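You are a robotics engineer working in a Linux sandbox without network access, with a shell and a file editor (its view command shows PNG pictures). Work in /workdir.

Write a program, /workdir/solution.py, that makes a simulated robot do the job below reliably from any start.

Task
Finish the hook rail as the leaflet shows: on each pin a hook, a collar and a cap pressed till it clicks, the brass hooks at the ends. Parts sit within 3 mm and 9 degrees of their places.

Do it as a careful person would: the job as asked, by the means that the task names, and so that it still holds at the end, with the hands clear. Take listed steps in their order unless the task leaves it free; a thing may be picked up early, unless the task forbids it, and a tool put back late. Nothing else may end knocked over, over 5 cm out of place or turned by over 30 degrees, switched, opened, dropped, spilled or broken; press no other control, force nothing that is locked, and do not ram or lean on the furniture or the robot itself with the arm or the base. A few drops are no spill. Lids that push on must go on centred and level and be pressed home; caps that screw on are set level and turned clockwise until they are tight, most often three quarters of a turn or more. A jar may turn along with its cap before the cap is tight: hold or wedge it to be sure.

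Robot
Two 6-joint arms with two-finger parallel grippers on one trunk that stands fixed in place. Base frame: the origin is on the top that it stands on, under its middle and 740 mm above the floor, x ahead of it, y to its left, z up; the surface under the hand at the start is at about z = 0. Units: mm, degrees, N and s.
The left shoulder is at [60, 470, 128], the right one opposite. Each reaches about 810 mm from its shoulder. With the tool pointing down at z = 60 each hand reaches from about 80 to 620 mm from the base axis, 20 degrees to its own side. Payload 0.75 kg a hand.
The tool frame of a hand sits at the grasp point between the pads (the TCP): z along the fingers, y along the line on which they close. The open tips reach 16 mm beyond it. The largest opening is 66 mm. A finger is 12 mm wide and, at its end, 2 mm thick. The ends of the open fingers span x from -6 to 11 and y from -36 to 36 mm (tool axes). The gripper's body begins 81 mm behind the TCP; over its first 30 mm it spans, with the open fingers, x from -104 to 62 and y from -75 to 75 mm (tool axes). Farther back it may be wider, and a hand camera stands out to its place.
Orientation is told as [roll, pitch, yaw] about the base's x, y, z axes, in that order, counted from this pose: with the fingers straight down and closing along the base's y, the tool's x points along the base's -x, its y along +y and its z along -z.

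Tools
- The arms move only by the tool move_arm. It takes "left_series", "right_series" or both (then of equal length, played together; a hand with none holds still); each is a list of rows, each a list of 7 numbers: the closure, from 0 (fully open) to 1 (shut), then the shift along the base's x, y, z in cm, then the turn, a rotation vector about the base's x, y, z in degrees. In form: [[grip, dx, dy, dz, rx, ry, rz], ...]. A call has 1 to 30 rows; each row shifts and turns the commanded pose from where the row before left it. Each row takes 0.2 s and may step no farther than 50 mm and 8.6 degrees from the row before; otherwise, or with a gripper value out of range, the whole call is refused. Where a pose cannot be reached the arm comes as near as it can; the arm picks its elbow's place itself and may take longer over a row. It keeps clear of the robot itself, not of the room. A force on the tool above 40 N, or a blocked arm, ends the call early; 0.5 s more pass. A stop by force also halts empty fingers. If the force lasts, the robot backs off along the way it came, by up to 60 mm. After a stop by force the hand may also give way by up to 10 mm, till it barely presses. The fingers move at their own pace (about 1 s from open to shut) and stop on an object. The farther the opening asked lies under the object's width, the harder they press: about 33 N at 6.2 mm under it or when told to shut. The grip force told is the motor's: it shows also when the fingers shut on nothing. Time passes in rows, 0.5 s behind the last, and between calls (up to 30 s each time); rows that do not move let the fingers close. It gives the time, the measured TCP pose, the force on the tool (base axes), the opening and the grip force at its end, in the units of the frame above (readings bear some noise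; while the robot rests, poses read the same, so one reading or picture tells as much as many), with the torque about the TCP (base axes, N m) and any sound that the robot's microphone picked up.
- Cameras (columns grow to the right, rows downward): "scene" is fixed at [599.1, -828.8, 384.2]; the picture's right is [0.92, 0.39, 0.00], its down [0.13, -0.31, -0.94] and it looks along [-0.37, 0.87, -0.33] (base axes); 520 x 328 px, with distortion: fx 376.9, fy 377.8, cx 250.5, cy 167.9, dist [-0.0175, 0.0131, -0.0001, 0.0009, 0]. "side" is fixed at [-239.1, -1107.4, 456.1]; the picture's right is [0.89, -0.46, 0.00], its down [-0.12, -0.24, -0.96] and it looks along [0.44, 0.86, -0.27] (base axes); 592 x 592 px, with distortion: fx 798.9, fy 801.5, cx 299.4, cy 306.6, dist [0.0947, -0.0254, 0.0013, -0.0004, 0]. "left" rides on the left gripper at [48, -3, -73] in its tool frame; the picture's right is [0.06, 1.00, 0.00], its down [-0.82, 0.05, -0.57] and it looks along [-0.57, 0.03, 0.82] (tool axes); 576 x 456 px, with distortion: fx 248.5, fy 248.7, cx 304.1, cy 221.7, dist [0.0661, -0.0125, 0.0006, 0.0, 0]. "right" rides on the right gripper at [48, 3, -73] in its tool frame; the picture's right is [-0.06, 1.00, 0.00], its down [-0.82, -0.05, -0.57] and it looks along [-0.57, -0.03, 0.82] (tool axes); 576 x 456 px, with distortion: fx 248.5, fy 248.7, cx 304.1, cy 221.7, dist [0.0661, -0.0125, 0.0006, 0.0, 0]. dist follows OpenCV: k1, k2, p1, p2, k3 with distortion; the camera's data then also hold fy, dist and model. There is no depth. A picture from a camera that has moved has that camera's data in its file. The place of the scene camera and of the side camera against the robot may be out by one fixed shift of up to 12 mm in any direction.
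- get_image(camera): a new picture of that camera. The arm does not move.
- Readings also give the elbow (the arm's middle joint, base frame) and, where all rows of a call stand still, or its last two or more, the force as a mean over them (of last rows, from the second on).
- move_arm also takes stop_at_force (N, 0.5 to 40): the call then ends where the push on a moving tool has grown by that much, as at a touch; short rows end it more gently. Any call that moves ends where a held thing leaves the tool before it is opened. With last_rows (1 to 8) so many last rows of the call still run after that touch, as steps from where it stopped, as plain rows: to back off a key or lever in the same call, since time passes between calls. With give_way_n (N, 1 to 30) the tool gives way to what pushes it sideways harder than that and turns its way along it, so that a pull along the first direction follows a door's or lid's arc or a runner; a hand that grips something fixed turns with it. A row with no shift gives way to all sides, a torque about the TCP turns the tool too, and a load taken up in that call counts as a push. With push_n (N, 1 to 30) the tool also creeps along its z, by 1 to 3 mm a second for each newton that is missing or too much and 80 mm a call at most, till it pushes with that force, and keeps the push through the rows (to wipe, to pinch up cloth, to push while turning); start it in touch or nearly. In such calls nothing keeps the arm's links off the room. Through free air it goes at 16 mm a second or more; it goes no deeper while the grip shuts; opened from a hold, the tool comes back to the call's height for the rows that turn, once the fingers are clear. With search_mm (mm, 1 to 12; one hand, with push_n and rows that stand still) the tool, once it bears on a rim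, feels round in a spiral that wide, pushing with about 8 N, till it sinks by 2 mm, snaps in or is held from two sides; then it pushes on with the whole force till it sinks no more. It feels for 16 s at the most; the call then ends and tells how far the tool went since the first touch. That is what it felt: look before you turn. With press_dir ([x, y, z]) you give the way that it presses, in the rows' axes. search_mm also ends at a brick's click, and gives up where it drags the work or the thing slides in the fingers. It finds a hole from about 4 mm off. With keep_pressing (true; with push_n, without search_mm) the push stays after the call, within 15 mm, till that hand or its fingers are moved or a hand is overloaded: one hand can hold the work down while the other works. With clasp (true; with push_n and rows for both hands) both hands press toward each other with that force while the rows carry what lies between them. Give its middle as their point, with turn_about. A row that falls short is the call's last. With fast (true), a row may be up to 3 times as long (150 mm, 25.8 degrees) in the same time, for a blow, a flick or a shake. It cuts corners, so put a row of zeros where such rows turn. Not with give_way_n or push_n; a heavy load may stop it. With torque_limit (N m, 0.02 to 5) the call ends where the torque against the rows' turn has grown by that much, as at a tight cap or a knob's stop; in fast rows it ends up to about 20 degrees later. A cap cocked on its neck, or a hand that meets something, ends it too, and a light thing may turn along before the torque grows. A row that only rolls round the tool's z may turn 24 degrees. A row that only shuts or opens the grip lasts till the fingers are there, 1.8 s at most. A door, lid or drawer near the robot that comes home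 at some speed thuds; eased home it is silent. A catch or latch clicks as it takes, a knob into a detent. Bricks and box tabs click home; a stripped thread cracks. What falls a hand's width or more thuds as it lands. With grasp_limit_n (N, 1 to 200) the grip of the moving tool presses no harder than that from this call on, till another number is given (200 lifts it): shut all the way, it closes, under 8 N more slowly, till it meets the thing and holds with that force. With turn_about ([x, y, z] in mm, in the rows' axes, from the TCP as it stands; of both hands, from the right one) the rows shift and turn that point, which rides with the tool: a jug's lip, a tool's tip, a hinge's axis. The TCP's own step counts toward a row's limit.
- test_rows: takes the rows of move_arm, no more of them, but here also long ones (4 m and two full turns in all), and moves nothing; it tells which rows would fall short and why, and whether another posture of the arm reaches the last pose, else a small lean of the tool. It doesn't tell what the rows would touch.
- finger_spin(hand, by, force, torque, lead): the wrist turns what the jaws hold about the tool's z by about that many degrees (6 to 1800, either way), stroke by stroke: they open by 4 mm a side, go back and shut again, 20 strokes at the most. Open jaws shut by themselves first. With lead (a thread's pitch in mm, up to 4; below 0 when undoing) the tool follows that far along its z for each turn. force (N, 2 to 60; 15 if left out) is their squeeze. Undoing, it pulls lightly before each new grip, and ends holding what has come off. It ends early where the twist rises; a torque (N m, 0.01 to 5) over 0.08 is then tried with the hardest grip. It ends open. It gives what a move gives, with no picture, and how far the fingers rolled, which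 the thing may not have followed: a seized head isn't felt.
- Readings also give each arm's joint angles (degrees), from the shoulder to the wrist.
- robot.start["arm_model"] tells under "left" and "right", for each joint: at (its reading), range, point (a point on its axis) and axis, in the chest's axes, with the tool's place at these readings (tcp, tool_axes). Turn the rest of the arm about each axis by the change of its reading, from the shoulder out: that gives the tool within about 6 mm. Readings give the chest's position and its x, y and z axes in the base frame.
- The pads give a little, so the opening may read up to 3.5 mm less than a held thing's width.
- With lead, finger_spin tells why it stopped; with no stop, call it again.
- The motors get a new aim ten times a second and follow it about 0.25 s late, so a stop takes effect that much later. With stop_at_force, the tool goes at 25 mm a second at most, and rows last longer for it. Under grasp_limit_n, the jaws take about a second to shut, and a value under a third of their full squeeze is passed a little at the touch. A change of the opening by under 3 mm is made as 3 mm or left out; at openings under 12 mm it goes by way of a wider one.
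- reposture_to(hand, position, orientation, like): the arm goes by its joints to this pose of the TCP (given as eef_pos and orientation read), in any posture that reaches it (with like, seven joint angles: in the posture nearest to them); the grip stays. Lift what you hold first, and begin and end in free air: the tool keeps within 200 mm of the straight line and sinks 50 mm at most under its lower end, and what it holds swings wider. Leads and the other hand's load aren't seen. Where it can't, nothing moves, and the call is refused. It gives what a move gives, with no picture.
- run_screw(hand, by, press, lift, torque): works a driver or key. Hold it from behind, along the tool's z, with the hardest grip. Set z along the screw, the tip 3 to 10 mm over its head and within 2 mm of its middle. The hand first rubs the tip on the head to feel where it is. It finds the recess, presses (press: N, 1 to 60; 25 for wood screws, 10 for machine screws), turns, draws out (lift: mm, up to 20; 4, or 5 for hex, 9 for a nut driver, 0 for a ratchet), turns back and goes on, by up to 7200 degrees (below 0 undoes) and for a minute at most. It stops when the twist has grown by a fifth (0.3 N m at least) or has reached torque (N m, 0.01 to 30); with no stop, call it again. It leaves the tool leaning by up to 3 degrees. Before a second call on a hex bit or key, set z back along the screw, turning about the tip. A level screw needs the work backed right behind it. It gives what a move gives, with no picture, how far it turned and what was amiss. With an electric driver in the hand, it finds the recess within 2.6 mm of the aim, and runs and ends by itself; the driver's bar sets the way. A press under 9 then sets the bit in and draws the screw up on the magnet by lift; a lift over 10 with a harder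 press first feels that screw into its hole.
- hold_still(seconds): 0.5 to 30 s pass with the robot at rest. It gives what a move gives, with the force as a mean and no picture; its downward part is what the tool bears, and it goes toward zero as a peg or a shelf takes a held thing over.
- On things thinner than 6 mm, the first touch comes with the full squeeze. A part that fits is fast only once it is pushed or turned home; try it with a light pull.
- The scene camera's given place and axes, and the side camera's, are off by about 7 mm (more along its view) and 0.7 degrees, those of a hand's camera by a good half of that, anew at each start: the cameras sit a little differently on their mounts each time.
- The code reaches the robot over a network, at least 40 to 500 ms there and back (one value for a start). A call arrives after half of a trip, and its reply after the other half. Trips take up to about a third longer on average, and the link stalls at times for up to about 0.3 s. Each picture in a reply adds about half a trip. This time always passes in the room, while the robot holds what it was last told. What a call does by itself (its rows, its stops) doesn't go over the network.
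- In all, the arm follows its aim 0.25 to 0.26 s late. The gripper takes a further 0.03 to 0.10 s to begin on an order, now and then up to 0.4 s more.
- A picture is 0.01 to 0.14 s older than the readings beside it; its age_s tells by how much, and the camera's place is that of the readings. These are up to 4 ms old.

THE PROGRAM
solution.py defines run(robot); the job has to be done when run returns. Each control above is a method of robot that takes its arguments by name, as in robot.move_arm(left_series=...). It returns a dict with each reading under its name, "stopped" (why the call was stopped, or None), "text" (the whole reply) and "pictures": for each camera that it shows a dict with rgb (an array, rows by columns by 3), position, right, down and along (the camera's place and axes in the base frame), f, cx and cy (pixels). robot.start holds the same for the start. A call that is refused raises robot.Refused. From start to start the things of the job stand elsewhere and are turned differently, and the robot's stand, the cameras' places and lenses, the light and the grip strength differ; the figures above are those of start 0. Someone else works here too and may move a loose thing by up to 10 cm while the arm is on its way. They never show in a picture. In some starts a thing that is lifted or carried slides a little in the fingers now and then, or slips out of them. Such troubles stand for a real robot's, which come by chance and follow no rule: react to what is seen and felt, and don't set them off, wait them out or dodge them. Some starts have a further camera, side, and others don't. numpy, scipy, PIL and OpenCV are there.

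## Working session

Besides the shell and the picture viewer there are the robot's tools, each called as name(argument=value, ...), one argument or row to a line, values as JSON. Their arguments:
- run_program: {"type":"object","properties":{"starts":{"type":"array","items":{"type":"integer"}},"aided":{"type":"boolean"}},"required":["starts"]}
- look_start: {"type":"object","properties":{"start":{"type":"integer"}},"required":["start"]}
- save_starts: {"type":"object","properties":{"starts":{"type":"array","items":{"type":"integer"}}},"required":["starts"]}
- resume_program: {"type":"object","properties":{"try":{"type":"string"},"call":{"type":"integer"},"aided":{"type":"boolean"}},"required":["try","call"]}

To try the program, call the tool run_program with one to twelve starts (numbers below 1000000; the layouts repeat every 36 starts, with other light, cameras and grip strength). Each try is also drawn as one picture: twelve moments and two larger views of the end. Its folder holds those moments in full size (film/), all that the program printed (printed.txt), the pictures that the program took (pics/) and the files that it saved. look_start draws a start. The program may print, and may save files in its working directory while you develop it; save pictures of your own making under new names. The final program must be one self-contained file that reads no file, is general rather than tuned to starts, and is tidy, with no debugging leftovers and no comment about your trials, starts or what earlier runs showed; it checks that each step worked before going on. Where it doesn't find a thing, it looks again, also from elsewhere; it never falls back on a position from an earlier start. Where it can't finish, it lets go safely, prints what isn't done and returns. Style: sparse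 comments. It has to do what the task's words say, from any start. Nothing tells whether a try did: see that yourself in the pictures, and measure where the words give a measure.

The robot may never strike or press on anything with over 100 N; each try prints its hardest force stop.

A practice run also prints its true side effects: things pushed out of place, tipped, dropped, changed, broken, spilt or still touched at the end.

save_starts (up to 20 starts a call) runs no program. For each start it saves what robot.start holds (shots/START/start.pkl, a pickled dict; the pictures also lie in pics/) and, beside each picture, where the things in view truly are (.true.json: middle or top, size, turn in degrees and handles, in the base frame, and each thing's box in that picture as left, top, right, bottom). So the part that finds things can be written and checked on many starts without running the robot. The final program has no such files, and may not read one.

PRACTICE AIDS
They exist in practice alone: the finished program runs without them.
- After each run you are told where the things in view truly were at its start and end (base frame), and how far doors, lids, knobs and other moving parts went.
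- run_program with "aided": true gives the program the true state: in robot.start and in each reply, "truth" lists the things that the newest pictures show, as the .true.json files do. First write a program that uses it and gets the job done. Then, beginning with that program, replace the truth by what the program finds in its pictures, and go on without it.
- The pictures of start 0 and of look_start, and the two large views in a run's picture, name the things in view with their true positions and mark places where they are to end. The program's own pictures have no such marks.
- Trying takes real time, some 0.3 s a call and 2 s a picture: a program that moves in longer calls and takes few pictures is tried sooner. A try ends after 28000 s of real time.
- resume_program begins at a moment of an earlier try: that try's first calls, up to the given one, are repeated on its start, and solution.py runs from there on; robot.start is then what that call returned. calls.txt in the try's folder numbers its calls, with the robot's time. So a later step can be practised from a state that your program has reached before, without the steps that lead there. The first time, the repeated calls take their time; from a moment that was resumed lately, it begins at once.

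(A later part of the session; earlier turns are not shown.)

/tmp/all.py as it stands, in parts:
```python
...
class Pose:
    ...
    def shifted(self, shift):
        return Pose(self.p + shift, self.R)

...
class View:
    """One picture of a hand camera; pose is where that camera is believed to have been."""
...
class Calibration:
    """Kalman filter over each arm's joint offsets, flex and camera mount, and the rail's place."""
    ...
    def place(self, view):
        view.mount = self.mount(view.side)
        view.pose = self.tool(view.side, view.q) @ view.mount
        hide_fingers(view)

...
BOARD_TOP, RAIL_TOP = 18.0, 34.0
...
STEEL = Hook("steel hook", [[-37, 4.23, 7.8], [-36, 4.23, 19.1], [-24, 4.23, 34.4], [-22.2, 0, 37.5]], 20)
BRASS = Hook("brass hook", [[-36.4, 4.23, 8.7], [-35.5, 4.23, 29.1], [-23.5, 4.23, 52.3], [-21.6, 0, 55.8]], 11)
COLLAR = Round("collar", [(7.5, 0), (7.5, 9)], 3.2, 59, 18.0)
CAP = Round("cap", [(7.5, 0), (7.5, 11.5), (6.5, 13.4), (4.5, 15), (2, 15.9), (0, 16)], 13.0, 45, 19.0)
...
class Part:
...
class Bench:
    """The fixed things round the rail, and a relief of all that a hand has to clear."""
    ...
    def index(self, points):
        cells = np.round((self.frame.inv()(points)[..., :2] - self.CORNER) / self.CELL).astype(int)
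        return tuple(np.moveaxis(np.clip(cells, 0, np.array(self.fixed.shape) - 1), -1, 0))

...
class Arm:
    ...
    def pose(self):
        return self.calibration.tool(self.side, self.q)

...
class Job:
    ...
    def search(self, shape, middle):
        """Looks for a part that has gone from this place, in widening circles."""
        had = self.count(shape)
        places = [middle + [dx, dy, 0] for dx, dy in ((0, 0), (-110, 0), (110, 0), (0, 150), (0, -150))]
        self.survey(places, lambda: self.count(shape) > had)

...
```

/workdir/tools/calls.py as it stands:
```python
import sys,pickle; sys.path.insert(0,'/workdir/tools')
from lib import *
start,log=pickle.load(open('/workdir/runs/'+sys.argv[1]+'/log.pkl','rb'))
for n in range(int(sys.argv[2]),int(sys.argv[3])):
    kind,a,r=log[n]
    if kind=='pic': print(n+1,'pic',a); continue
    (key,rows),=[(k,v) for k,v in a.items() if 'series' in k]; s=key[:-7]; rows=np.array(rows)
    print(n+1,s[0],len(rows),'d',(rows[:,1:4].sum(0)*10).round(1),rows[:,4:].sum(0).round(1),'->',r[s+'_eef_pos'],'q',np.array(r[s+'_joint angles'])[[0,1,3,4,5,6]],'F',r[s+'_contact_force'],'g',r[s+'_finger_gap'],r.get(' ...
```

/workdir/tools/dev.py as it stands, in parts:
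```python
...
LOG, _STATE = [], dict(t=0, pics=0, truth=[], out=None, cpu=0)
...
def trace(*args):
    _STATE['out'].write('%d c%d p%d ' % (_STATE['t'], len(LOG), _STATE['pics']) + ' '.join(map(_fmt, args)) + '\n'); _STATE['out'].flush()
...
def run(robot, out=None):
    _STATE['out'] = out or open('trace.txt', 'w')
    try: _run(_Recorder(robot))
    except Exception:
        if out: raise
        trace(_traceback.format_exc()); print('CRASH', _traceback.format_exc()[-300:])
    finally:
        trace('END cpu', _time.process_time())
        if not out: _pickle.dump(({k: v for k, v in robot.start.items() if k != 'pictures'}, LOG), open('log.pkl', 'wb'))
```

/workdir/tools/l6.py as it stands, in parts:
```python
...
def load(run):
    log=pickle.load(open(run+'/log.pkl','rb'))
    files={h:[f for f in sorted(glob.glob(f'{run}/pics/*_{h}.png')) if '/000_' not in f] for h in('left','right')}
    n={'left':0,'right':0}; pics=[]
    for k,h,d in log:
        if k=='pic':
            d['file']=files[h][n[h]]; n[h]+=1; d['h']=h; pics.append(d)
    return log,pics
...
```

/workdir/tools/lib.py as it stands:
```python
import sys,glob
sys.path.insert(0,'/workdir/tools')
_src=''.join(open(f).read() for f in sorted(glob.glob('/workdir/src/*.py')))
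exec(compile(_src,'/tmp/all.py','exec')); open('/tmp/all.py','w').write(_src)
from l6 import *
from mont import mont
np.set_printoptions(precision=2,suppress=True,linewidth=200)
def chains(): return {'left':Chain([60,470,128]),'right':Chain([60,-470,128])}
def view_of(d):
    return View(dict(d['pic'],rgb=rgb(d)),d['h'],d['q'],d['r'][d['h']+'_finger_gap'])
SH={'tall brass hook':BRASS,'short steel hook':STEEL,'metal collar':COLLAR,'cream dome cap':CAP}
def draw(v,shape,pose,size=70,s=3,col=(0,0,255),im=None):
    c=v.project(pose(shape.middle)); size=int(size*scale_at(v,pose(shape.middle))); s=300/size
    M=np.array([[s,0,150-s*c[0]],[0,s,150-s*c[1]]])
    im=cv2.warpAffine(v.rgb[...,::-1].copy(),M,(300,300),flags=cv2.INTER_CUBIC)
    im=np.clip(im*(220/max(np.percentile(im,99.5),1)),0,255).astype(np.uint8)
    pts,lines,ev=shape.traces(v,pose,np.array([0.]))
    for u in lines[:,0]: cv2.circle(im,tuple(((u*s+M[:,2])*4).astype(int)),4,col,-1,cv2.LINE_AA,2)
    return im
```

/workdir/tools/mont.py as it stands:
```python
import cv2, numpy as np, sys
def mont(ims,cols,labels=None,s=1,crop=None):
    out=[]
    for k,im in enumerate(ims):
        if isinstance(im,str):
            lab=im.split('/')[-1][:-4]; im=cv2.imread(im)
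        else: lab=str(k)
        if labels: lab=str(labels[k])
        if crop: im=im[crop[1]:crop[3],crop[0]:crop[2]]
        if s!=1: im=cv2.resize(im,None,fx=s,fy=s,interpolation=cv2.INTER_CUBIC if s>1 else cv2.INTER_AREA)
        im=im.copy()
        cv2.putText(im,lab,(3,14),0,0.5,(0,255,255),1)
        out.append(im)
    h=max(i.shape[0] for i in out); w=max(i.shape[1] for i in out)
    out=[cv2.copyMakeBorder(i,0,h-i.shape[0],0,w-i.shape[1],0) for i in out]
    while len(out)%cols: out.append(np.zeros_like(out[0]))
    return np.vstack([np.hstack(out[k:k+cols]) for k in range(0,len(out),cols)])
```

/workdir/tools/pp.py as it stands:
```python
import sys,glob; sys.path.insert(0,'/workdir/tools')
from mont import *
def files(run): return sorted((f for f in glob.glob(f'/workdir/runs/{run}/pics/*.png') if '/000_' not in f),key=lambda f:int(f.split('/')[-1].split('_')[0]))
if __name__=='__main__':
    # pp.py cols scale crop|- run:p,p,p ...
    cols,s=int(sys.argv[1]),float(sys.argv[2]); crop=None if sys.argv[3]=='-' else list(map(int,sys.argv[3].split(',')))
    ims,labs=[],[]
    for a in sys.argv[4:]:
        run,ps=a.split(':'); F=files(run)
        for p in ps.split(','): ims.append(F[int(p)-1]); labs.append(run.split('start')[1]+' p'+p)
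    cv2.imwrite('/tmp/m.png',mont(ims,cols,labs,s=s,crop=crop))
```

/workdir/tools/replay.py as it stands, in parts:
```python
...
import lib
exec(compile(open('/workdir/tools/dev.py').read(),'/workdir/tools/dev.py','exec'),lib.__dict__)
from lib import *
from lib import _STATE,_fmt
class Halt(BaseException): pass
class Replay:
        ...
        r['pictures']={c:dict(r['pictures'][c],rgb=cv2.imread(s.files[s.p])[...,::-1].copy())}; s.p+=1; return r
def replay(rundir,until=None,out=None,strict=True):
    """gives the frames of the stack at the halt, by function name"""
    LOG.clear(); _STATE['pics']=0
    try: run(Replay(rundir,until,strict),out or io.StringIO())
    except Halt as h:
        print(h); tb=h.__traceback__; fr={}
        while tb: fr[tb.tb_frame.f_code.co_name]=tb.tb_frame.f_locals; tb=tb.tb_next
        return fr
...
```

```bash
cd /workdir; cat > /tmp/o.py <<'E'
import sys,pickle,glob,re,numpy as np
rows=[]
for run in sorted(glob.glob('/workdir/runs/%s_*'%sys.argv[1])):
    start,log=pickle.load(open(run+'/log.pkl','rb')); L=open(run+'/trace.txt').read().split('\n')
    for i,l in enumerate(L):
        m=re.match(r'\d+ c(\d+) p\d+ (over|shut|entered \w+|seated \w+) \[(.*?)\]',l)
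        if m:
            c=int(m[1]); k,a,r=log[c-1]; s=list(a)[0][:-7]; v=np.array(m[3].split(),float)
            if m[2]=='over': n=c-int(re.match(r'\d+ c(\d+)',L[i-1])[1])
            else: n=0
            rows.append((run.split('start')[1],c,m[2],r[s+'_joint angles'][3],v,n))
for lo,hi in((0,48),(48,55),(55,62),(62,70),(70,85),(85,100),(100,180)):
    R=[r for r in rows if lo<=r[3]<hi]
    o=np.array([[np.hypot(*r[4][:2]),abs(r[4][2]-23.5),r[5]] for r in R if r[2]=='over']).reshape(-1,3)
    s=np.array([np.abs(r[4]).max() for r in R if r[2]=='shut'])
    print(lo,hi,len(o),o.mean(0).round(2) if len(o) else '',o.max(0).round(1) if len(o) else '','shut',len(s),s.mean().round(2) if len(s) else '',s.max() if len(s) else '')
for r in rows:
    if r[2]=='over' and (np.hypot(*r[4][:2])>0.9 or abs(r[4][2]-23.5)>1.7) or r[2][:3] in('ent','sea') and (np.hypot(*r[4][:2])>2.2 or 'False' in r[2]): print(*r)
E
python /tmp/o.py 012
```

```text
0 48 7 [1.17 3.16 4.86] [ 2.9 10.3  7. ] shut 8 0.61 0.96
48 55 14 [0.65 0.77 4.71] [1.3 2.  7. ] shut 1 0.67 0.67
55 62 13 [0.67 1.05 4.46] [2.4 3.3 7. ] shut 3 0.76 0.86
62 70 20 [0.37 1.   3.45] [1.2 2.6 7. ] shut 35 0.82 2.4
70 85 48 [0.46 0.63 3.06] [1.5 1.4 7. ] shut 88 0.58 2.0
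85 100 42 [0.51 0.6  3.76] [3.2 1.5 7. ] shut 38 0.56 0.99
100 180 32 [0.42 0.58 3.66] [1.  1.5 7. ] shut 115 0.51 0.99
12 71 over 106.0 [ 0.79 -0.54 24.7 ] 7
12 112 seated True 87.2 [-1.4 -1.7  2.1] 0
12 289 over 49.2 [ 0.99  0.49 23.6 ] 7
18 565 over 63.9 [ 0.65 -0.97 24.2 ] 7
18 633 entered True 85.0 [ 2.3  -0.51 17.9 ] 0
18 635 seated True 86.4 [ 2.3 -0.3 15.3] 0
2 145 seated True 73.7 [ 2.2  -0.49  1.4 ] 0
2 213 over 78.9 [-1.2  -0.94 23.8 ] 7
22 150 over 41.2 [ 1.3 -2.6 33.8] 7
22 151 entered True 40.3 [ 0.83 -2.7  17.4 ] 0
22 153 seated True 46.1 [ 1.3  -6.1  -0.22] 0
22 356 over 92.8 [-2.  -2.5 23.9] 7
3 107 over 81.9 [-1.1  -0.97 22.7 ] 7
3 111 seated True 84.8 [ 2.8 -1.2  1.8] 0
3 151 entered True 71.8 [-0.84  2.2  14.6 ] 0
3 215 over 57.3 [ 0.56  0.55 20.2 ] 7
3 218 seated True 61.3 [ 2.3  -0.03  1.3 ] 0
3 267 over 43.7 [ 1.6  1.9 28.5] 7
30 330 over 49.5 [-0.71 -1.1  21.5 ] 7
30 527 over 42.4 [-0.4  0.3 21.1] 7
6 368 seated True 69.7 [ 1.4 -2.2  2.8] 0
6 632 over 61.8 [ 1.3 -2.  25.4] 7
6 637 entered False 60.4 [ 2.5   0.33 24.4 ] 0
6 647 over 66.7 [ 0.07 -0.15 26.1 ] 7
8 256 over 46.2 [-1.   1.  21.8] 7
9 138 seated True 103.8 [ 2.1  -0.67  2.1 ] 0
9 210 over 59.7 [-0.07  1.7  23.6 ] 7
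9 254 over 54.2 [-1.1   0.59 24.7 ] 7
9 410 seated True 108.9 [ 2.2  -0.21  5.2 ] 0
```

View /tmp/m.png

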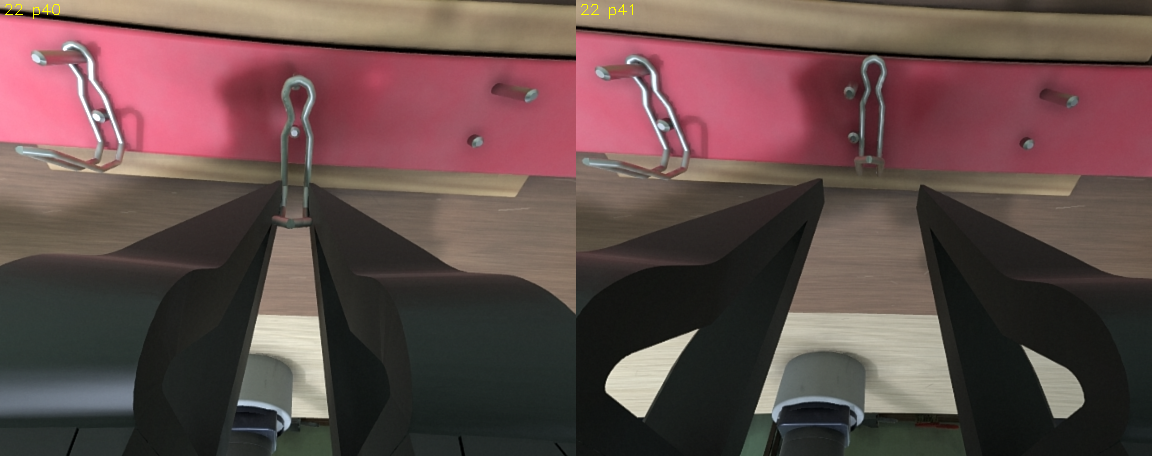

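```bash
cd /workdir; python tools/calls.py 012_start22 349 357; echo; python tools/calls.py 012_start6 625 633; echo;  python tools/calls.py 012_start2 206 213; echo; python tools/calls.py 012_start3 100 107; cat > /tmp/c.py <<'E'
import glob,re,numpy as np,sys
from collections import defaultdict
D=defaultdict(list)
for run in sorted(glob.glob('/workdir/runs/%s_*'%sys.argv[1])):
    L=open(run+'/trace.txt').read().split('\n'); after=False
    for l in L:
        m=re.search(r'===== (\w+).* (\d)$',l)
        if m: kind,pin=m[1],m[2]
        if 'seated' in l: after=True
        m=re.search(r'  pin (\d) (\w+).*? ([\d.]+) \[(.*)\]',l)
        if m and after and m[1]==pin: D[kind].append((float(m[3]),run.split('start')[1],pin,np.hypot(*np.array(m[4].split()[:2],float)).round(1))); after=False
for k,v in D.items(): print(k,len(v),'med',np.median([x[0] for x in v]),[tuple(map(str,x)) for x in sorted(v)[:4]],'maxoff',max(x[3] for x in v))
E
python /tmp/c.py 012
```

```text
350 l 6 d [  1.2   0.3 -28.1] [-0.1  0.2 -0.3] -> [318.7, 109.6, 83.8] q [  55.5   19.    92.4   -2.9   65.8 -123.5] F [-2.3, 5.6, -2.7] g 13.1  
351 l 6 d [ 0.6 -0.7 -7.5] [ 1.  -0.4 -0.1] -> [320.8, 109.7, 75.7] q [  55.7   20.1   92.3   -3.9   65.3 -123. ] F [2.6, -3.1, 0.5] g 13.1  
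352 l 4 d [-0.2 -0.3  0.5] [ 0.2 -0.2  0.1] -> [321.2, 109.5, 75.9] q [  55.8   20.1   92.3   -4.3   65.2 -122.7] F [0.4, 0.2, -0.8] g 13.1  
353 l 4 d [-0.3  0.   0.2] [ 0.2 -0.1  0.1] -> [319.7, 110.2, 76.1] q [  56.    20.1   92.3   -4.4   65.7 -122.6] F [-2.5, 3.3, -0.4] g 13.1  
354 l 4 d [ 0.1 -0.2  0.4] [ 0.1 -0.4 -0.2] -> [320.9, 108.8, 76.2] q [  56.    20.1   92.2   -4.6   65.2 -122.4] F [1.6, -1.6, -1.0] g 13.1  
355 l 4 d [-0.2  0.4  0. ] [ 0.2 -0.1  0.1] -> [320.7, 110.0, 76.8] q [  56.2   20.1   92.2   -5.    65.6 -122.2] F [-0.1, 2.3, -1.4] g 13.1  
356 l 4 d [ 0.4  0.4 -0.8] [-1.6  1.3 -0.1] -> [319.7, 108.6, 75.8] q [  55.4   19.8   92.8   -2.7   64.5 -123.7] F [2.5, -3.3, 0.3] g 13.1  
357 l 5 d [-1.7 -0.7 -6.9] [0.7 0.5 0.2] -> [319.1, 108.4, 72.8] q [  55.5   20.2   92.7   -2.9   64.6 -123.4] F [-4.9, 7.8, -0.9] g 13.1  

626 l 7 d [  0.8  -0.9 -25.8] [-0.2  0.4  0.3] -> [372.6, 55.5, 90.3] q [  51.7   34.2   66.     3.4   78.1 -130.1] F [-2.1, 0.8, -1.6] g 14.0  
627 l 6 d [-0.2  0.6 -9.1] [ 1.   0.7 -0.1] -> [373.0, 56.3, 83.5] q [  51.7   35.5   65.1    3.2   79.1 -130.1] F [-1.4, 0.7, -0.3] g 14.0  
628 l 4 d [ 0.2 -0.7  0.1] [0.2 0.3 0. ] -> [373.0, 55.6, 82.2] q [  51.7   36.    64.4    3.3   79.7 -130.1] F [-5.9, 7.5, -3.8] g 14.0  
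629 l 4 d [ 0.4 -0.6  0.9] [ 0.2  0.2 -0. ] -> [373.1, 54.9, 81.0] q [  51.7   36.4   63.8    3.3   80.1 -130.1] F [-5.2, 8.4, -3.5] g 14.0  
630 l 4 d [-0.  -0.1  1.7] [ 0.2  0.1 -0. ] -> [373.3, 54.5, 82.0] q [  51.7   36.4   63.7    3.3   80.2 -130.1] F [-4.1, 4.7, -3.2] g 14.0  
631 l 4 d [-0.2  0.4 -1. ] [ 0.4  0.2 -0.1] -> [373.8, 54.7, 84.6] q [  51.7   36.7   62.7    3.2   81.4 -130.1] F [-7.4, 9.1, -2.8] g 14.0  
632 l 5 d [ 0.2 -0.5 -0.2] [0.4 0.3 0. ] -> [373.6, 54.4, 82.0] q [  51.7   37.5   61.8    3.2   82.3 -130.1] F [-2.7, 2.1, -1.5] g 14.0  
633 l 5 d [ 1.3 -1.9 -5.2] [ 0.4  0.3 -0. ] -> [374.6, 52.6, 77.8] q [  51.7   38.5   60.8    3.3   82.7 -130.1] F [-1.2, 1.4, -1.5] g 14.0  

207 r 6 d [  0.7  -0.6 -28.8] [-0.2 -1.  -0.4] -> [372.0, -106.5, 82.1] q [  48.2   27.4   79.1    3.    73.4 -123.9] F [-3.0, -4.4, -3.1] g 13.9  
208 r 5 d [-0.   1.5 -5.9] [0.1 0.4 0.1] -> [371.4, -103.3, 75.1] q [  48.2   28.3   79.     3.7   72.7 -124.3] F [0.8, 1.3, -0.3] g 13.9  
209 r 4 d [ 0.3 -0.3 -0.2] [-0.1 -0.   0.1] -> [370.9, -104.5, 76.0] q [  48.2   28.3   78.9    3.6   73.2 -124.3] F [-4.1, -4.4, -3.0] g 13.9  
210 r 4 d [0.3 0.2 0.9] [ 0.1 -0.2 -0. ] -> [373.2, -103.4, 76.1] q [  48.2   28.3   78.9    3.3   72.6 -124.3] F [2.9, 3.2, 0.8] g 13.9  
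211 r 4 d [-0.4 -0.1  0.1] [-0.1  0.2  0. ] -> [372.8, -103.1, 76.3] q [  48.2   28.3   78.9    3.5   72.7 -124.3] F [1.7, 2.6, 0.6] g 13.9  
212 r 4 d [-0.3 -0.3  0.1] [-0.   0.1 -0.1] -> [372.8, -103.3, 76.3] q [  48.2   28.3   78.9    3.5   72.7 -124.3] F [2.8, 3.3, 0.2] g 13.9  
213 r 4 d [-0.3 -0.3 -0. ] [-0.   0.1 -0. ] -> [370.6, -104.9, 76.5] q [  48.2   28.2   78.9    3.5   73.5 -124.3] F [-3.2, -2.4, -2.3] g 13.9  

101 r 4 d [-1.4  2.1 -1.2] [0.5 0.2 0.1] -> [345.9, -107.8, 81.9] q [  52.3   25.6   82.2   -1.4   74.4 -133.7] F [-4.7, -5.5, -2.7] g 10.0  
102 r 5 d [ 0.   0.6 -6.5] [-0.3  0.6  0.1] -> [345.2, -106.5, 77.3] q [  52.3   26.2   82.1   -1.2   74.2 -133.7] F [-4.8, -6.1, -1.8] g 10.0  
103 r 4 d [ 0.  -0.2 -1.6] [-0.2  0.   0.1] -> [345.9, -106.5, 73.6] q [  52.3   26.7   82.    -1.3   74.1 -133.7] F [-1.7, -1.5, -2.5] g 10.0  
104 r 4 d [0.1 0.1 0.3] [-0.1  0.1 -0.1] -> [345.9, -106.5, 73.8] q [  52.4   26.7   81.9   -1.3   74.1 -133.7] F [-0.6, -1.3, -1.3] g 10.0  
105 r 4 d [-0.2 -0.3  0.2] [-0.1  0.1 -0. ] -> [345.9, -106.4, 74.0] q [  52.4   26.7   81.9   -1.3   74.2 -133.7] F [-0.1, -0.3, -0.9] g 10.0  
106 r 4 d [-0.2 -0.2  0.2] [-0.1  0.1 -0. ] -> [345.5, -106.4, 73.8] q [  52.4   26.7   82.    -1.3   74.2 -133.7] F [0.0, -0.5, -1.6] g 10.0  
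107 r 4 d [-0.2 -0.3 -0.2] [-0.1 -0.   0. ] -> [344.4, -108.0, 74.1] q [  52.4   26.7   81.9   -1.4   74.8 -133.7] F [0.3, -1.6, -2.2] g 10.0  
brass 24 med 0.97 [('0.93', '5', '0', '0.3'), ('0.93', '6', '0', '0.8'), ('0.94', '12', '0', '2.5'), ('0.94', '18', '0', '1.2')] maxoff 2.7
steel 35 med 0.88 [('0.31', '22', '2', '2.5'), ('0.84', '12', '3', '0.6'), ('0.84', '3', '1', '2.0'), ('0.85', '18', '1', '1.4')] maxoff 2.5
collar 58 med 0.88 [('0.72', '12', '2', '0.4'), ('0.74', '6', '2', '2.1'), ('0.75', '12', '3', '1.2'), ('0.78', '6', '3', '0.6')] maxoff 2.2
cap 58 med 0.77 [('0.54', '19', '1', '0.4'), ('0.6', '22', '2', '0.6'), ('0.67', '1', '4', '0.5'), ('0.67', '2', '4', '1.1')] maxoff 2.5
```

```bash
cd /workdir; awk "/===== cap 1/{f=1} /===== cap 2/{f=0} f" runs/012_start19/trace.txt | tail -26 | cut -c1-130; echo;  awk "/===== collar 3/{f=1} /===== cap 0/{f=0} f" runs/012_start19/trace.txt | grep -v '  pin\|sight\|over \[\|entered\|seated\|weigh' | cut -c1-130 | head -50
```

```text
2357 c600 p191 ===== cap 1
2360 c602 p192 inspect right 1 <cap 0.92 373,-334,25 t0 |8,2,0 t0>
2360 c602 p192 grasp True <w15 o36 pt[3.2 0.0 13.0] lean0 c0.0>
2365 c604 p193 hover <cap 0.71 373,-335,26 t0 |8,2,0 t0> [0.93 0.53] [0.23 -0.85 0.10 0.01 0.00 0.01]
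2372 c608 p193 shut [0.37 0.50 0.13] 13.90 15.00
2378 c611 p194 weigh [0.38] 0.51 [-1.4 -0.47 3.9 0.37 -3.3 0.01]
2378 c611 p194   pin 0 cap 0.63 [-0.22 -1.1 0.29 0.13 0.04 -0.25]
2378 c611 p194   pin 1 collar 0.86 [-0.07 -0.35 -0.00 0.01 -0.02 -0.03]
2378 c611 p194   pin 2 collar 0.89 [-0.43 -0.11 0.08 0.17 0.24 0.01]
2378 c611 p194 sight 3 [372.6 -37.8 0.32]
2381 c613 p194 over [-0.23 0.25 24.4]
2383 c614 p194 entered True [-0.36 0.19 18.4]
2389 c617 p194 seated True [0.65 1.1 15.9]
2391 c618 p194 press 9 -0.07 [2.1 2.4 7.1] 
2393 c619 p194 press 13 -0.06 [0.60 2.0 9.3] 
2394 c620 p194 press 17 -0.14 [0.40 1.5 11.0] 
2396 c621 p194 press 21 -0.15 [4.0 5.4 16.8] 
2397 c622 p194 press 25 -0.44 [1.5 1.9 17.4] 
2402 c626 p195   pin 0 cap 0.68 [-0.27 -0.67 0.28 0.10 0.04 -0.09]
2402 c626 p195   pin 1 cap 0.54 [0.38 -0.02 0.04 -0.09 -0.09 0.26]
2402 c626 p195   pin 2 collar 0.90 [-0.15 0.03 0.03 0.16 0.25 -0.24]
2402 c626 p195 sight 3 [372.7 -38.1 0.33]
2414 c634 p195 press 9 -8.93 [-0.40 -0.60 -0.30] 

664 c293 p66 ===== collar 3
669 c295 p67 inspect right 1 <colla 0.60 536,-463,7 t90 |9,4,1 t90>
674 c297 p68 inspect right 2 <colla 0.52 537,-463,7 t90 |9,3,1 t90>
674 c297 p68 grasp False <w15 o31 pt[3.2 0.0 13.5] lean25 c0.7>
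695 c299 p69 hover <colla 0.51 538,-463,7 t89 |10,3,1 t90> [0.59 0.56 0.64] [1.4 -0.04 0.43 -0.00 -0.01 0.00]
701 c303 p69 shut [-0.12 -0.10 -0.83] 13.00 15.00
719 c310 p70 put [-0.27 -0.26 -0.91] <colla 1.00 262,10,24 t12>
733 c316 p71 inspect left 1 <colla 0.90 258,11,22 t0 |7,1,0 t0>
733 c316 p71 grasp True <w15 o36 pt[3.2 0.0 13.0] lean0 c0.1>
737 c318 p72 hover <colla 0.92 258,11,23 t0 |6,1,0 t0> [0.90 0.94] [-0.30 0.06 0.46 -0.00 -0.00 0.01]
745 c323 p72 shut [-0.59 -0.34 0.10] 13.90 15.00
775 c340 p74 ===== collar 4
789 c343 p75 inspect left 1 <colla 0.12 593,167,4 t0>
804 c347 p76 inspect left 2 <cap 0.08 610,164,8 t0>
827 c350 p77 inspect left 3 <colla 0.07 601,164,4 t0>
851 c353 p78 inspect right 1 <steel 0.01 354,-593,18 t0>
857 c355 p79 inspect right 2 <steel 0.06 346,-602,18 t0>
870 c357 p80 inspect right 3 <colla 0.04 341,-603,4 t0>
887 c359 p81 inspect right 1 <cap -0.00 282,-560,7 t0>
892 c361 p82 inspect right 2 <steel 0.02 305,-558,18 t0>
909 c363 p83 inspect right 3 <steel 0.03 303,-561,19 t0>
932 c365 p84 inspect right 1 <steel 0.00 367,-556,19 t0>
937 c367 p85 inspect right 2 <steel 0.04 353,-580,18 t0>
951 c369 p86 inspect right 3 <steel 0.05 334,-577,18 t0>
972 c371 p87 inspect right 1 <colla 0.27 338,-585,4 t0>
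984 c374 p88 inspect right 2 <colla 0.18 339,-585,4 t0>
999 c376 p89 inspect right 3 <colla 0.17 339,-581,7 t89>
1020 c378 p90 inspect right 1 <colla 0.21 238,-605,7 t90>
1024 c380 p91 inspect right 2 <colla 0.07 237,-604,6 t90>
1037 c382 p92 inspect right 3 <colla 0.04 237,-603,4 t0>
1058 c384 p93 inspect right 1 <colla 0.19 369,-670,7 t89>
1067 c386 p94 inspect right 2 <steel 0.09 349,-657,18 t0>
1084 c388 p95 inspect right 3 <steel 0.08 334,-656,19 t1>
1105 c390 p96 inspect right 1 <steel 0.02 368,-559,18 t0>
1112 c392 p97 inspect right 2 <steel 0.08 361,-580,18 t0>
1129 c394 p98 inspect right 3 <steel 0.12 351,-600,18 t0>
1150 c396 p99 inspect right 1 <steel 0.01 371,-580,19 t0>
1155 c398 p100 inspect right 2 <steel 0.05 369,-580,18 t0>
1173 c400 p101 inspect right 3 <steel 0.07 363,-576,18 t0>
1192 c402 p102 inspect right 1 <colla 0.22 338,-575,4 t0>
1198 c404 p103 inspect right 2 <colla 0.15 340,-580,7 t89>
1218 c406 p104 inspect right 3 <colla 0.09 339,-576,4 t0>
1244 c408 p105 inspect right 1 <colla 0.10 245,-581,7 t90>
1249 c410 p106 inspect right 2 <colla 0.02 244,-583,7 t90>
1263 c412 p107 inspect right 3 <colla 0.01 238,-595,4 t0>
1281 c414 p108 inspect right 1 <steel 0.08 318,-587,19 t0>
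1289 c416 p109 inspect right 2 <steel 0.04 318,-586,18 t0>
1306 c418 p110 inspect right 3 <steel 0.06 326,-586,19 t0>
1329 c420 p111 inspect right 1 <colla 0.21 368,-667,4 t0>
1340 c422 p112 inspect right 2 <steel 0.12 390,-677,18 t1>
```

```bash
cd /workdir; grep survey runs/012_start19/trace.txt | sed 's/> </>\n</g' | grep -v 'brass\|steel 0.[6-9]' | tr '\n' ' '; echo; grep -n '52[0-9],-2[67]\|53[0-9],-2[67]' runs/012_start19/trace.txt | grep -v survey | cut -c1-140 | head; python tools/calls.py 012_start19 611 636; python tools/pp.py 3 0.9 - 012_start19:193,194,195,196,81,84
```

```text
137 c50 p23 survey <steel 0.49 476,399,23 t89 |11,13,-15 t0> <steel 0.56 508,262,37 t0 |9,1,-1 t0> <colla 0.26 605,165,7 t89> <steel 0.55 440,279,36 t0 |8,-1,-1 t0> <cap 0.91 306,-233,25 t0 |9,1,0 t0> <colla 0.45 274,-557,4 t0> <colla 0.52 530,-266,7 t90 |10,3,1 t90> <cap 0.89 289,-387,25 t0 |10,3,0 t0> <colla 0.79 454,-375,22 t0 |8,2,0 t0> <colla 0.25 354,-564,7 t90> <cap 0.90 338,-452,26 t0 |10,2,0 t0> <cap 0.85 344,-356,26 t0 |9,3,0 t0> <cap 0.84 375,-333,26 t0 |9,3,0 t0> <colla 0.78 435,-291,22 t0 |9,3,0 t0> <colla 0.82 416,-436,22 t0 |9,2,0 t0> <colla 0.51 539,-462,4 t0 |11,5,-2 t90> 
106:555 c246 p57 inspect right 1 <colla 0.32 523,-266,7 t90 |4,3,1 t90>
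107:569 c249 p58 inspect right 2 <colla 0.54 528,-267,7 t90 |8,2,1 t90>
612 r 6 d [  1.   -0.2 -22.8] [-0.2 -3.5  0.1] -> [379.3, -126.8, 84.9] q [  48.4   25.5   81.7   -3.3   73.1 -132.5] F [1.5, 2.3, -0.6] g 13.9  
613 r 5 d [-0.3 -0.1 -5.7] [-0.5  0.4 -0.1] -> [378.3, -127.0, 80.6] q [  48.4   26.1   81.6   -3.2   73.3 -132.4] F [-2.0, -3.2, -1.3] g 13.9  
614 r 5 d [-0.4 -0.1 -6.8] [-0.6  0.6 -0.1] -> [378.3, -126.9, 74.7] q [  48.5   26.8   81.6   -3.2   73.1 -132.4] F [-1.9, -2.7, -2.1] g 13.9  
615 r 5 d [ 0.5  0.6 -3.5] [ 0.9 -0.8  0.2] -> [379.0, -126.1, 72.3] q [  48.5   26.4   82.9   -3.2   71.  -132.6] F [-2.2, -2.8, -1.0] g 13.9  
616 r 5 d [ 0.5  0.7 -3.1] [-0.1  0.   0. ] -> [379.5, -125.6, 72.3] q [  48.5   26.4   82.8   -3.3   70.9 -132.6] F [-5.5, -7.6, 0.5] g 13.9  
617 r 14 d [-0.8 -1.5 -0.1] [-0.4  0.2 -0. ] -> [379.0, -126.4, 71.9] q [  48.4   26.4   82.9   -3.3   71.  -132.9] F [4.5, 5.9, 7.4] g 13.9  
618 r 5 d [-0.6 -0.4 -3.2] [-0.   0.2  0.3] -> [379.4, -125.9, 71.8] q [  48.5   26.4   82.9   -3.4   70.8 -132.9] F [2.1, 2.4, 7.1] g 13.9  
619 r 5 d [-0.9 -1.  -3.6] [-0.4  0.3 -0. ] -> [379.3, -126.1, 71.8] q [  48.5   26.3   83.    -3.4   70.7 -133. ] F [0.6, 2.0, 9.3] g 13.9  
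620 r 5 d [-0.9 -1.  -3.6] [-0.4  0.3 -0. ] -> [379.4, -126.0, 71.7] q [  48.5   26.3   83.1   -3.4   70.7 -132.8] F [0.4, 1.5, 11.0] g 13.9  
621 r 5 d [-0.9 -1.  -3.6] [-0.4  0.3 -0. ] -> [379.3, -126.1, 71.7] q [  48.5   26.3   83.1   -3.4   70.6 -133.1] F [4.0, 5.4, 16.8] g 13.9  
622 r 5 d [-0.9 -1.  -3.6] [-0.4  0.3 -0. ] -> [379.2, -126.2, 71.4] q [  48.5   26.3   83.2   -3.4   70.5 -132.8] F [1.5, 1.9, 17.4] g 13.9  
623 r 4 d [ 5.6  6.2 21.1] [ 2.4 -2.4 -0. ] -> [379.6, -125.4, 71.6] q [  48.5   26.3   83.2   -3.4   70.4 -132.8] F [1.1, 0.2, 1.7] g 13.9  
624 r 2 d [0. 0. 0.] [0. 0. 0.] -> [379.6, -125.2, 71.7] q [  48.5   26.3   83.1   -3.4   70.4 -132.8] F [-1.3, -1.4, -0.8] g 36.0  
625 r 7 d [-0.1  0.5 30.3] [ 0.2 -0.1 -0. ] -> [381.2, -123.4, 100.8] q [  48.5   24.7   79.9   -3.4   74.7 -133.2] F [5.7, 6.7, 1.8] g 36.0  
626 pic {'camera': 'right'}
627 r 5 d [-2.3 -2.5 -7.9] [-0.3  4.2 -0.4] -> [377.6, -126.3, 92.2] q [  47.4   26.5   78.7   -0.3   77.3 -134.7] F [0.3, 0.5, 0.5] g 36.0  
628 r 2 d [0. 0. 0.] [0. 0. 0.] -> [377.6, -126.4, 92.3] q [  47.4   26.5   78.7   -0.3   77.3 -134.7] F [0.1, 0.8, -0.2] g 0.0  
629 r 6 d [  0.6  -0.1 -10.5] [ 0.  0. -0.] -> [377.7, -126.5, 81.6] q [  47.3   26.9   80.    -0.3   75.4 -134.8] F [-2.5, -2.8, -2.1] g 0.0  
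630 r 4 d [ 0.2 -0.1 -0.5] [-0.  -0.2  0.1] -> [377.9, -126.4, 81.9] q [  47.3   26.9   80.    -0.3   75.4 -134.8] F [-1.5, -2.5, -2.3] g 0.0  
631 r 4 d [ 0.2 -0.1  0.3] [-0.1 -0.   0. ] -> [378.0, -126.5, 82.0] q [  47.3   26.9   79.9   -0.3   75.4 -134.8] F [0.0, 0.6, -0.8] g 0.0  
632 r 4 d [-0.  -0.2  0. ] [-0.  0.  0.] -> [378.4, -127.1, 82.0] q [  47.3   26.9   80.    -0.3   75.4 -134.9] F [1.8, 3.2, -0.2] g 0.0  
633 r 5 d [ 0.2 -0.5 -5.1] [-0.4  0.4 -0.1] -> [378.4, -127.6, 77.2] q [  47.2   27.5   80.    -0.4   75.4 -134.9] F [1.9, 2.9, 0.0] g 0.0  
634 r 5 d [-1.4 -2.  -7.6] [-0.9  0.6  0.1] -> [377.7, -130.9, 68.5] q [  47.1   28.3   80.4   -0.6   75.4 -135. ] F [-0.4, -0.6, -0.3] g 0.0  
635 r 4 d [ 1.2 -1.2 -1.2] [-0.2 -0.1  0. ] -> [378.1, -131.1, 68.9] q [  47.1   28.3   80.3   -0.6   75.4 -135.1] F [-1.2, -1.1, -1.7] g 0.0  
636 r 7 d [-0.2  3.6 30.7] [ 1.4 -0.8 -0.2] -> [379.3, -126.7, 99.4] q [  47.2   26.2   77.7   -0.4   78.6 -134.5] F [3.1, 3.4, 0.5] g 0.0  
```

View /tmp/m.png

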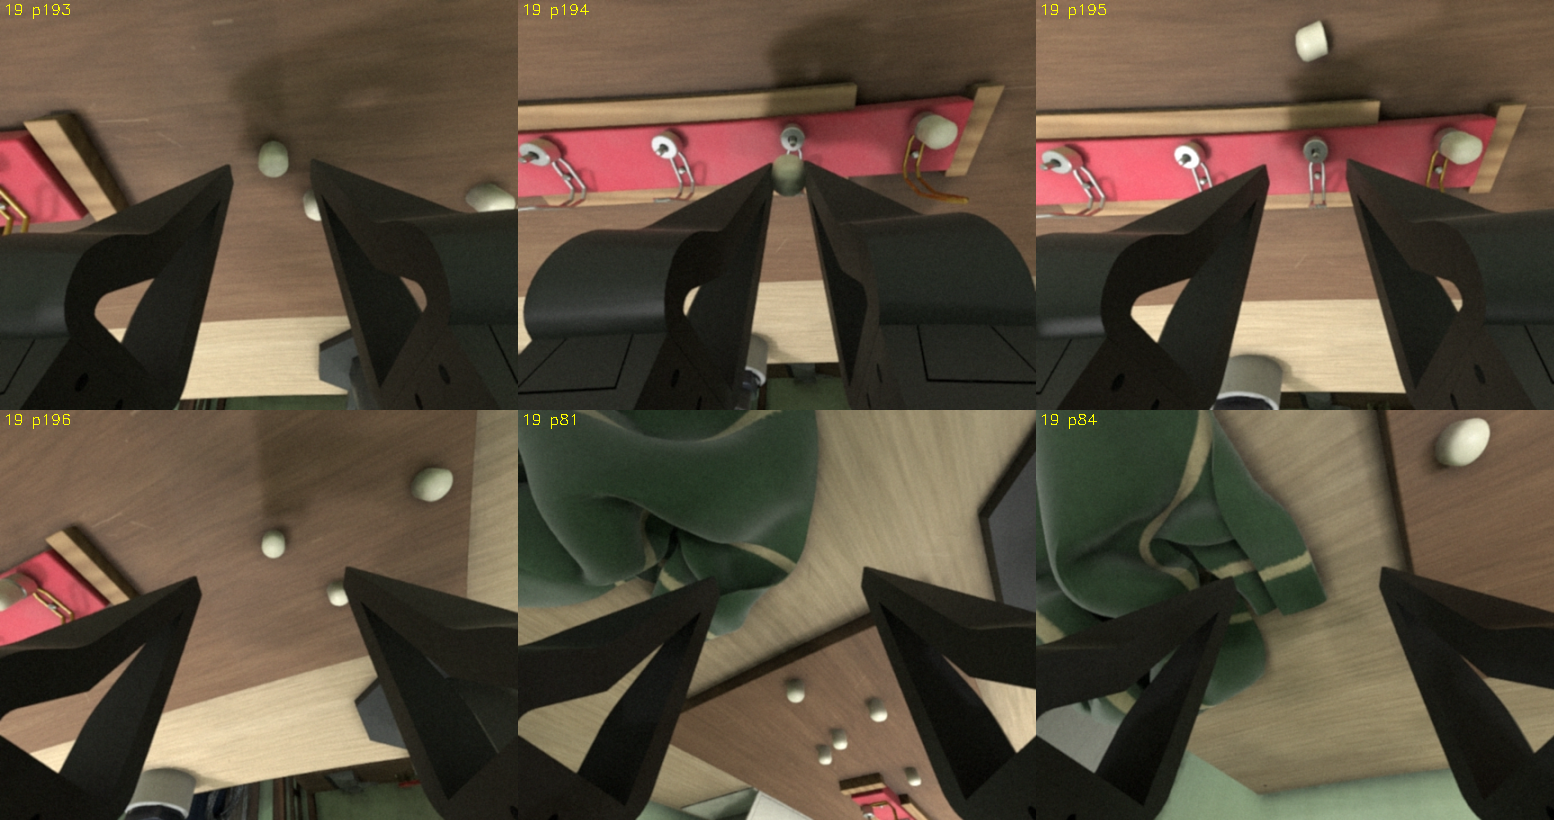

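```bash
cd /workdir; cat >> tools/dev.py <<'E'
SNAP, _JOB = [], []
def _wrap():
    import sys
    init, look = Job.__init__, Arm.look
    def new(self, robot): _JOB[:] = [self]; init(self, robot)
    def snap(self):
        v, j = look(self), _JOB[0]; b = j.bench; pose = lambda p: (p.p.copy(), p.R.copy())
        f, stack = sys._getframe(1), []
        while f and f.f_code.co_name != 'run': stack.append(f.f_code.co_name); f = f.f_back
        SNAP.append(dict(side=self.side, q=self.q, gap=self.gap, x=j.calibration.x.copy(), P=j.calibration.P.copy(), stack=stack, call=len(LOG),
            frame=b and pose(b.frame), tint=b and dict(b.tint), parts=b and [(p.shape.name, pose(p.pose), p.score) for p in b.parts],
            fitted=[[s.name for s in l] for l in j.fitted], load=j.load and (j.load.shape.name, pose(j.load.held))))
        return v
    Job.__init__, Arm.look = new, snap
_wrap()
E
sed -i "s|        if not out: _pickle.dump((|        if not out: _pickle.dump(SNAP, open('snap.pkl', 'wb'))\n&|" tools/dev.py
mkdir -p /tmp/old012/src && cp -r src/* /tmp/old012/src/ && cat > /tmp/snap012.py <<'E'
import sys,glob,pickle,io,cv2,numpy as np
ns={}
exec(compile(''.join(open(f).read() for f in sorted(glob.glob('/tmp/old012/src/*.py')))+open('/workdir/tools/dev.py').read(),'/tmp/old012/all.py','exec'),ns)
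src=open('/workdir/tools/replay.py').read(); exec(src[src.index('class Halt'):src.index('def replay')])
for s in sys.argv[1:]:
    run='/workdir/runs/012_start'+s; ns['LOG'].clear(); ns['SNAP'].clear()
    try: ns['run'](Replay(run),io.StringIO())
    except Halt as h: print(s,h)
    pickle.dump(ns['SNAP'],open(run+'/snap.pkl','wb')); print(s,len(ns['SNAP']),flush=True)
E
export OMP_NUM_THREADS=1; (nohup python /tmp/snap012.py 3 9 18 30 1 8 6 > /tmp/sn1.txt 2>&1 &) ; (nohup python /tmp/snap012.py 12 22 5 2 19 > /tmp/sn2.txt 2>&1 &)
cat > tools/scene.py <<'E'
import sys,pickle; sys.path.insert(0,'/workdir/tools')
from lib import *
from pp import files
NAMED={s.name:s for s in (BRASS,STEEL,COLLAR,CAP)}
class Run:
    def __init__(s,name):
        s.name=name; d='/workdir/runs/'+name; s.start,s.log=pickle.load(open(d+'/log.pkl','rb')); s.snap=pickle.load(open(d+'/snap.pkl','rb')); s.files=files(name)
        s.pics=[r for k,a,r in s.log if k=='pic']; s.bench=None; s.trace=open(d+'/trace.txt').read().split('\n')
    def where(s,*names): return [p+1 for p,n in enumerate(s.snap) if n['stack'][0] in names or n['stack'][0]=='look_round' and n['stack'][1] in names]
    def truth(s,p): return [t for t in s.pics[p-1].get('truth') or [] if t['name'] in SH]
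    def at(s,p):
        n=s.snap[p-1]; cal=Calibration(chains()); cal.x,cal.P=n['x'].copy(),n['P'].copy()
        v=View(dict(s.pics[p-1]['pictures'][n['side']],rgb=cv2.imread(s.files[p-1])[...,::-1].copy()),n['side'],n['q'],n['gap']); cal.place(v)
        if n['frame']:
            if s.bench is None: s.bench=Bench(Pose(*n['frame']).shifted([0,0,RAIL_TOP]),[c.shoulder for c in cal.chains.values()])
            s.bench.tint=dict(n['tint']); s.bench.parts=[Part(NAMED[a],Pose(*b),c) for a,b,c in n['parts']]
        return cal,v,n
    def job(s,p):
        cal,v,n=s.at(p); j=Job(type('R',(),dict(start=s.start))); j.calibration=cal; j.bench=s.bench; j.fitted=[[NAMED[a] for a in l] for l in n['fitted']]
        for a in j.arms:
            a.calibration=cal
            if a.side==n['side']: a.q,a.gap,j.arm=n['q'],n['gap'],a
        return j,v
E
for s in 3 9 12 18 19 22 30; do echo "-- $s"; grep -B3 'TROUBLE the part is not where' runs/012_start$s/trace.txt | grep 'hover' | cut -c1-150; done
```

```text
-- 3
1040 c436 p90 hover <cap 0.54 375,-225,26 t0 |6,2,0 t0> [0.92 0.17] [0.25 -0.32 0.03 0.00 -0.00 0.08]
1051 c441 p92 hover <cap 0.50 331,-255,26 t0 |6,2,0 t0> [0.87 0.15] [0.21 -0.27 0.08 -0.00 0.00 -0.06]
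1062 c446 p94 hover <cap 0.42 286,-288,26 t0 |7,1,0 t0> [0.77 0.08] [0.37 -0.60 0.02 -0.00 0.00 -0.05]
1127 c475 p101 hover <cap 0.52 375,-225,26 t0 |6,2,0 t0> [0.89 0.16] [0.30 -0.46 -0.02 -0.00 -0.00 0.01]
1138 c480 p103 hover <cap 0.53 331,-255,26 t0 |6,1,0 t0> [0.90 0.16] [0.07 -0.50 0.20 -0.00 -0.00 -0.05]
1149 c485 p105 hover <cap 0.40 286,-288,26 t0 |6,1,0 t0> [0.76 0.06] [0.32 -0.73 -0.00 0.00 -0.00 -0.04]
1366 c579 p121 hover <cap 0.50 286,-288,27 t0 |7,1,2 t0> [0.87 0.19] [-1.2 -0.53 1.6 0.00 -0.00 -0.02]
-- 9
1211 c556 p106 hover <cap 0.42 336,-363,10 t158 |2,-1,2 t159> [0.89 0.83 0.18] [-0.15 0.05 0.12 -0.03 0.01 -0.05]
1357 c612 p119 hover <cap 0.47 336,-364,10 t159 |2,-1,2 t159> [0.94 0.92 0.18] [-0.47 0.03 0.55 -0.03 -0.02 -0.01]
1389 c619 p122 hover <cap 0.50 336,-363,10 t158 |2,-1,2 t159> [0.92 0.92 0.28] [-0.23 0.04 0.64 -0.01 -0.01 -0.01]
1420 c626 p125 hover <cap 0.48 336,-363,10 t158 |2,-1,2 t159> [0.91 0.91 0.25] [-0.48 0.12 0.41 -0.02 -0.01 -0.01]
-- 12
758 c317 p70 hover <colla 0.40 255,10,22 t0> [0.81 0.0] [-0.12 -0.28 0.23 -0.00 -0.00 0.01]
1134 c500 p101 hover <cap 0.51 304,-257,26 t0 |-5,1,0 t0> [0.88 0.15] [0.06 -0.49 0.12 0.00 -0.00 0.01]
1144 c505 p103 hover <cap 0.47 275,-289,26 t0 |-5,1,0 t0> [0.75 0.20] [0.26 -0.21 -0.01 -0.00 0.00 0.01]
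-- 18
807 c356 p80 hover <colla 0.48 414,-360,22 t0> [0.96 0.0] [-0.13 -0.05 0.13 -0.00 -0.00 0.06]
1150 c520 p105 hover <cap 0.41 338,-300,26 t0 |3,1,0 t0> [0.80 0.04] [0.05 -0.25 0.29 0.00 -0.00 0.01]
-- 19
2426 c640 p197 hover <cap 0.58 342,-358,26 t0 |8,2,0 t0> [0.92 0.27] [-0.13 -0.65 0.16 0.01 0.00 0.03]
2436 c645 p199 hover <cap 0.54 287,-388,26 t0 |8,2,0 t0> [0.89 0.20] [-0.07 -0.52 0.21 0.00 0.00 0.12]
-- 22
912 c414 p88 hover <cap 0.64 311,-376,26 t0 |-3,2,0 t0> [0.94 0.35] [0.21 -0.73 -0.04 -0.00 -0.00 -0.07]
-- 30
1395 c540 p106 hover <cap 0.53 367,-281,26 t0 |-3,0,0 t0> [0.87 0.19] [0.19 -0.15 0.06 -0.00 -0.00 -0.01]
1407 c545 p108 hover <cap 0.53 294,-292,26 t0 |-3,0,0 t0> [0.92 0.16] [-0.01 -0.68 0.19 0.00 0.00 0.00]
```

```bash
cd /workdir; python tools/pp.py 4 1.2 150,70,460,260 012_start3:90,94 012_start9:106 012_start12:70,101 012_start18:80,105 012_start30:106; awk "/===== steel hook 1/{f=1} /===== collar 0/{f=0} f" runs/012_start6/trace.txt | cut -c1-140 | head -30
```

```text
527 c217 p59 ===== steel hook 1
545 c221 p60 inspect left 1 <steel 0.53 554,303,4 t91 |-13,9,-1 t90>
549 c223 p61 inspect left 2 <steel 0.65 552,304,-4 t101 |-16,10,-11 t90>
549 c223 p61 TROUBLE there is no room to grasp a steel hook
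564 c226 p62 inspect left 1 <steel 0.53 555,303,4 t91 |-13,9,-1 t90>
568 c228 p63 inspect left 2 <steel 0.65 551,304,-5 t102 |-16,10,-11 t90>
568 c228 p63 TROUBLE there is no room to grasp a steel hook
582 c231 p64 inspect left 1 <steel 0.51 554,302,4 t91 |-13,9,-1 t90>
587 c233 p65 inspect left 2 <steel 0.64 552,304,-4 t101 |-16,10,-11 t90>
587 c233 p65 TROUBLE there is no room to grasp a steel hook
601 c236 p66 inspect left 1 <steel 0.49 555,303,4 t91 |-13,9,-1 t90>
605 c238 p67 inspect left 2 <steel 0.66 552,303,-2 t102 |-16,10,-9 t90>
605 c238 p67 TROUBLE there is no room to grasp a steel hook
619 c241 p68 inspect left 1 <steel 0.55 555,303,4 t91 |-13,9,-1 t90>
624 c243 p69 inspect left 2 <steel 0.63 552,303,-2 t102 |-16,10,-9 t90>
624 c243 p69 TROUBLE there is no room to grasp a steel hook
640 c246 p70 inspect left 1 <steel 0.52 555,303,4 t91 |-13,9,-1 t90>
644 c248 p71 inspect left 2 <steel 0.63 551,304,-5 t101 |-16,10,-11 t90>
644 c248 p71 TROUBLE there is no room to grasp a steel hook
660 c251 p72 inspect left 1 <steel 0.49 554,303,4 t91 |-13,9,-1 t90>
664 c253 p73 inspect left 2 <steel 0.65 551,304,-6 t100 |-16,11,-13 t90>
664 c253 p73 TROUBLE there is no room to grasp a steel hook
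678 c256 p74 inspect left 1 <steel 0.51 554,303,4 t91 |-13,9,-1 t90>
683 c258 p75 inspect left 2 <steel 0.64 551,304,-4 t101 |-16,10,-10 t90>
683 c258 p75 TROUBLE there is no room to grasp a steel hook
699 c261 p76 inspect left 1 <steel 0.53 554,303,4 t91 |-13,9,-1 t90>
704 c263 p77 inspect left 2 <steel 0.59 551,304,-6 t101 |-17,11,-13 t90>
704 c263 p77 TROUBLE there is no room to grasp a steel hook
719 c266 p78 inspect left 1 <steel 0.54 554,303,4 t91 |-13,9,-1 t90>
724 c268 p79 inspect left 2 <steel 0.58 551,304,-7 t100 |-16,11,-14 t90>
```

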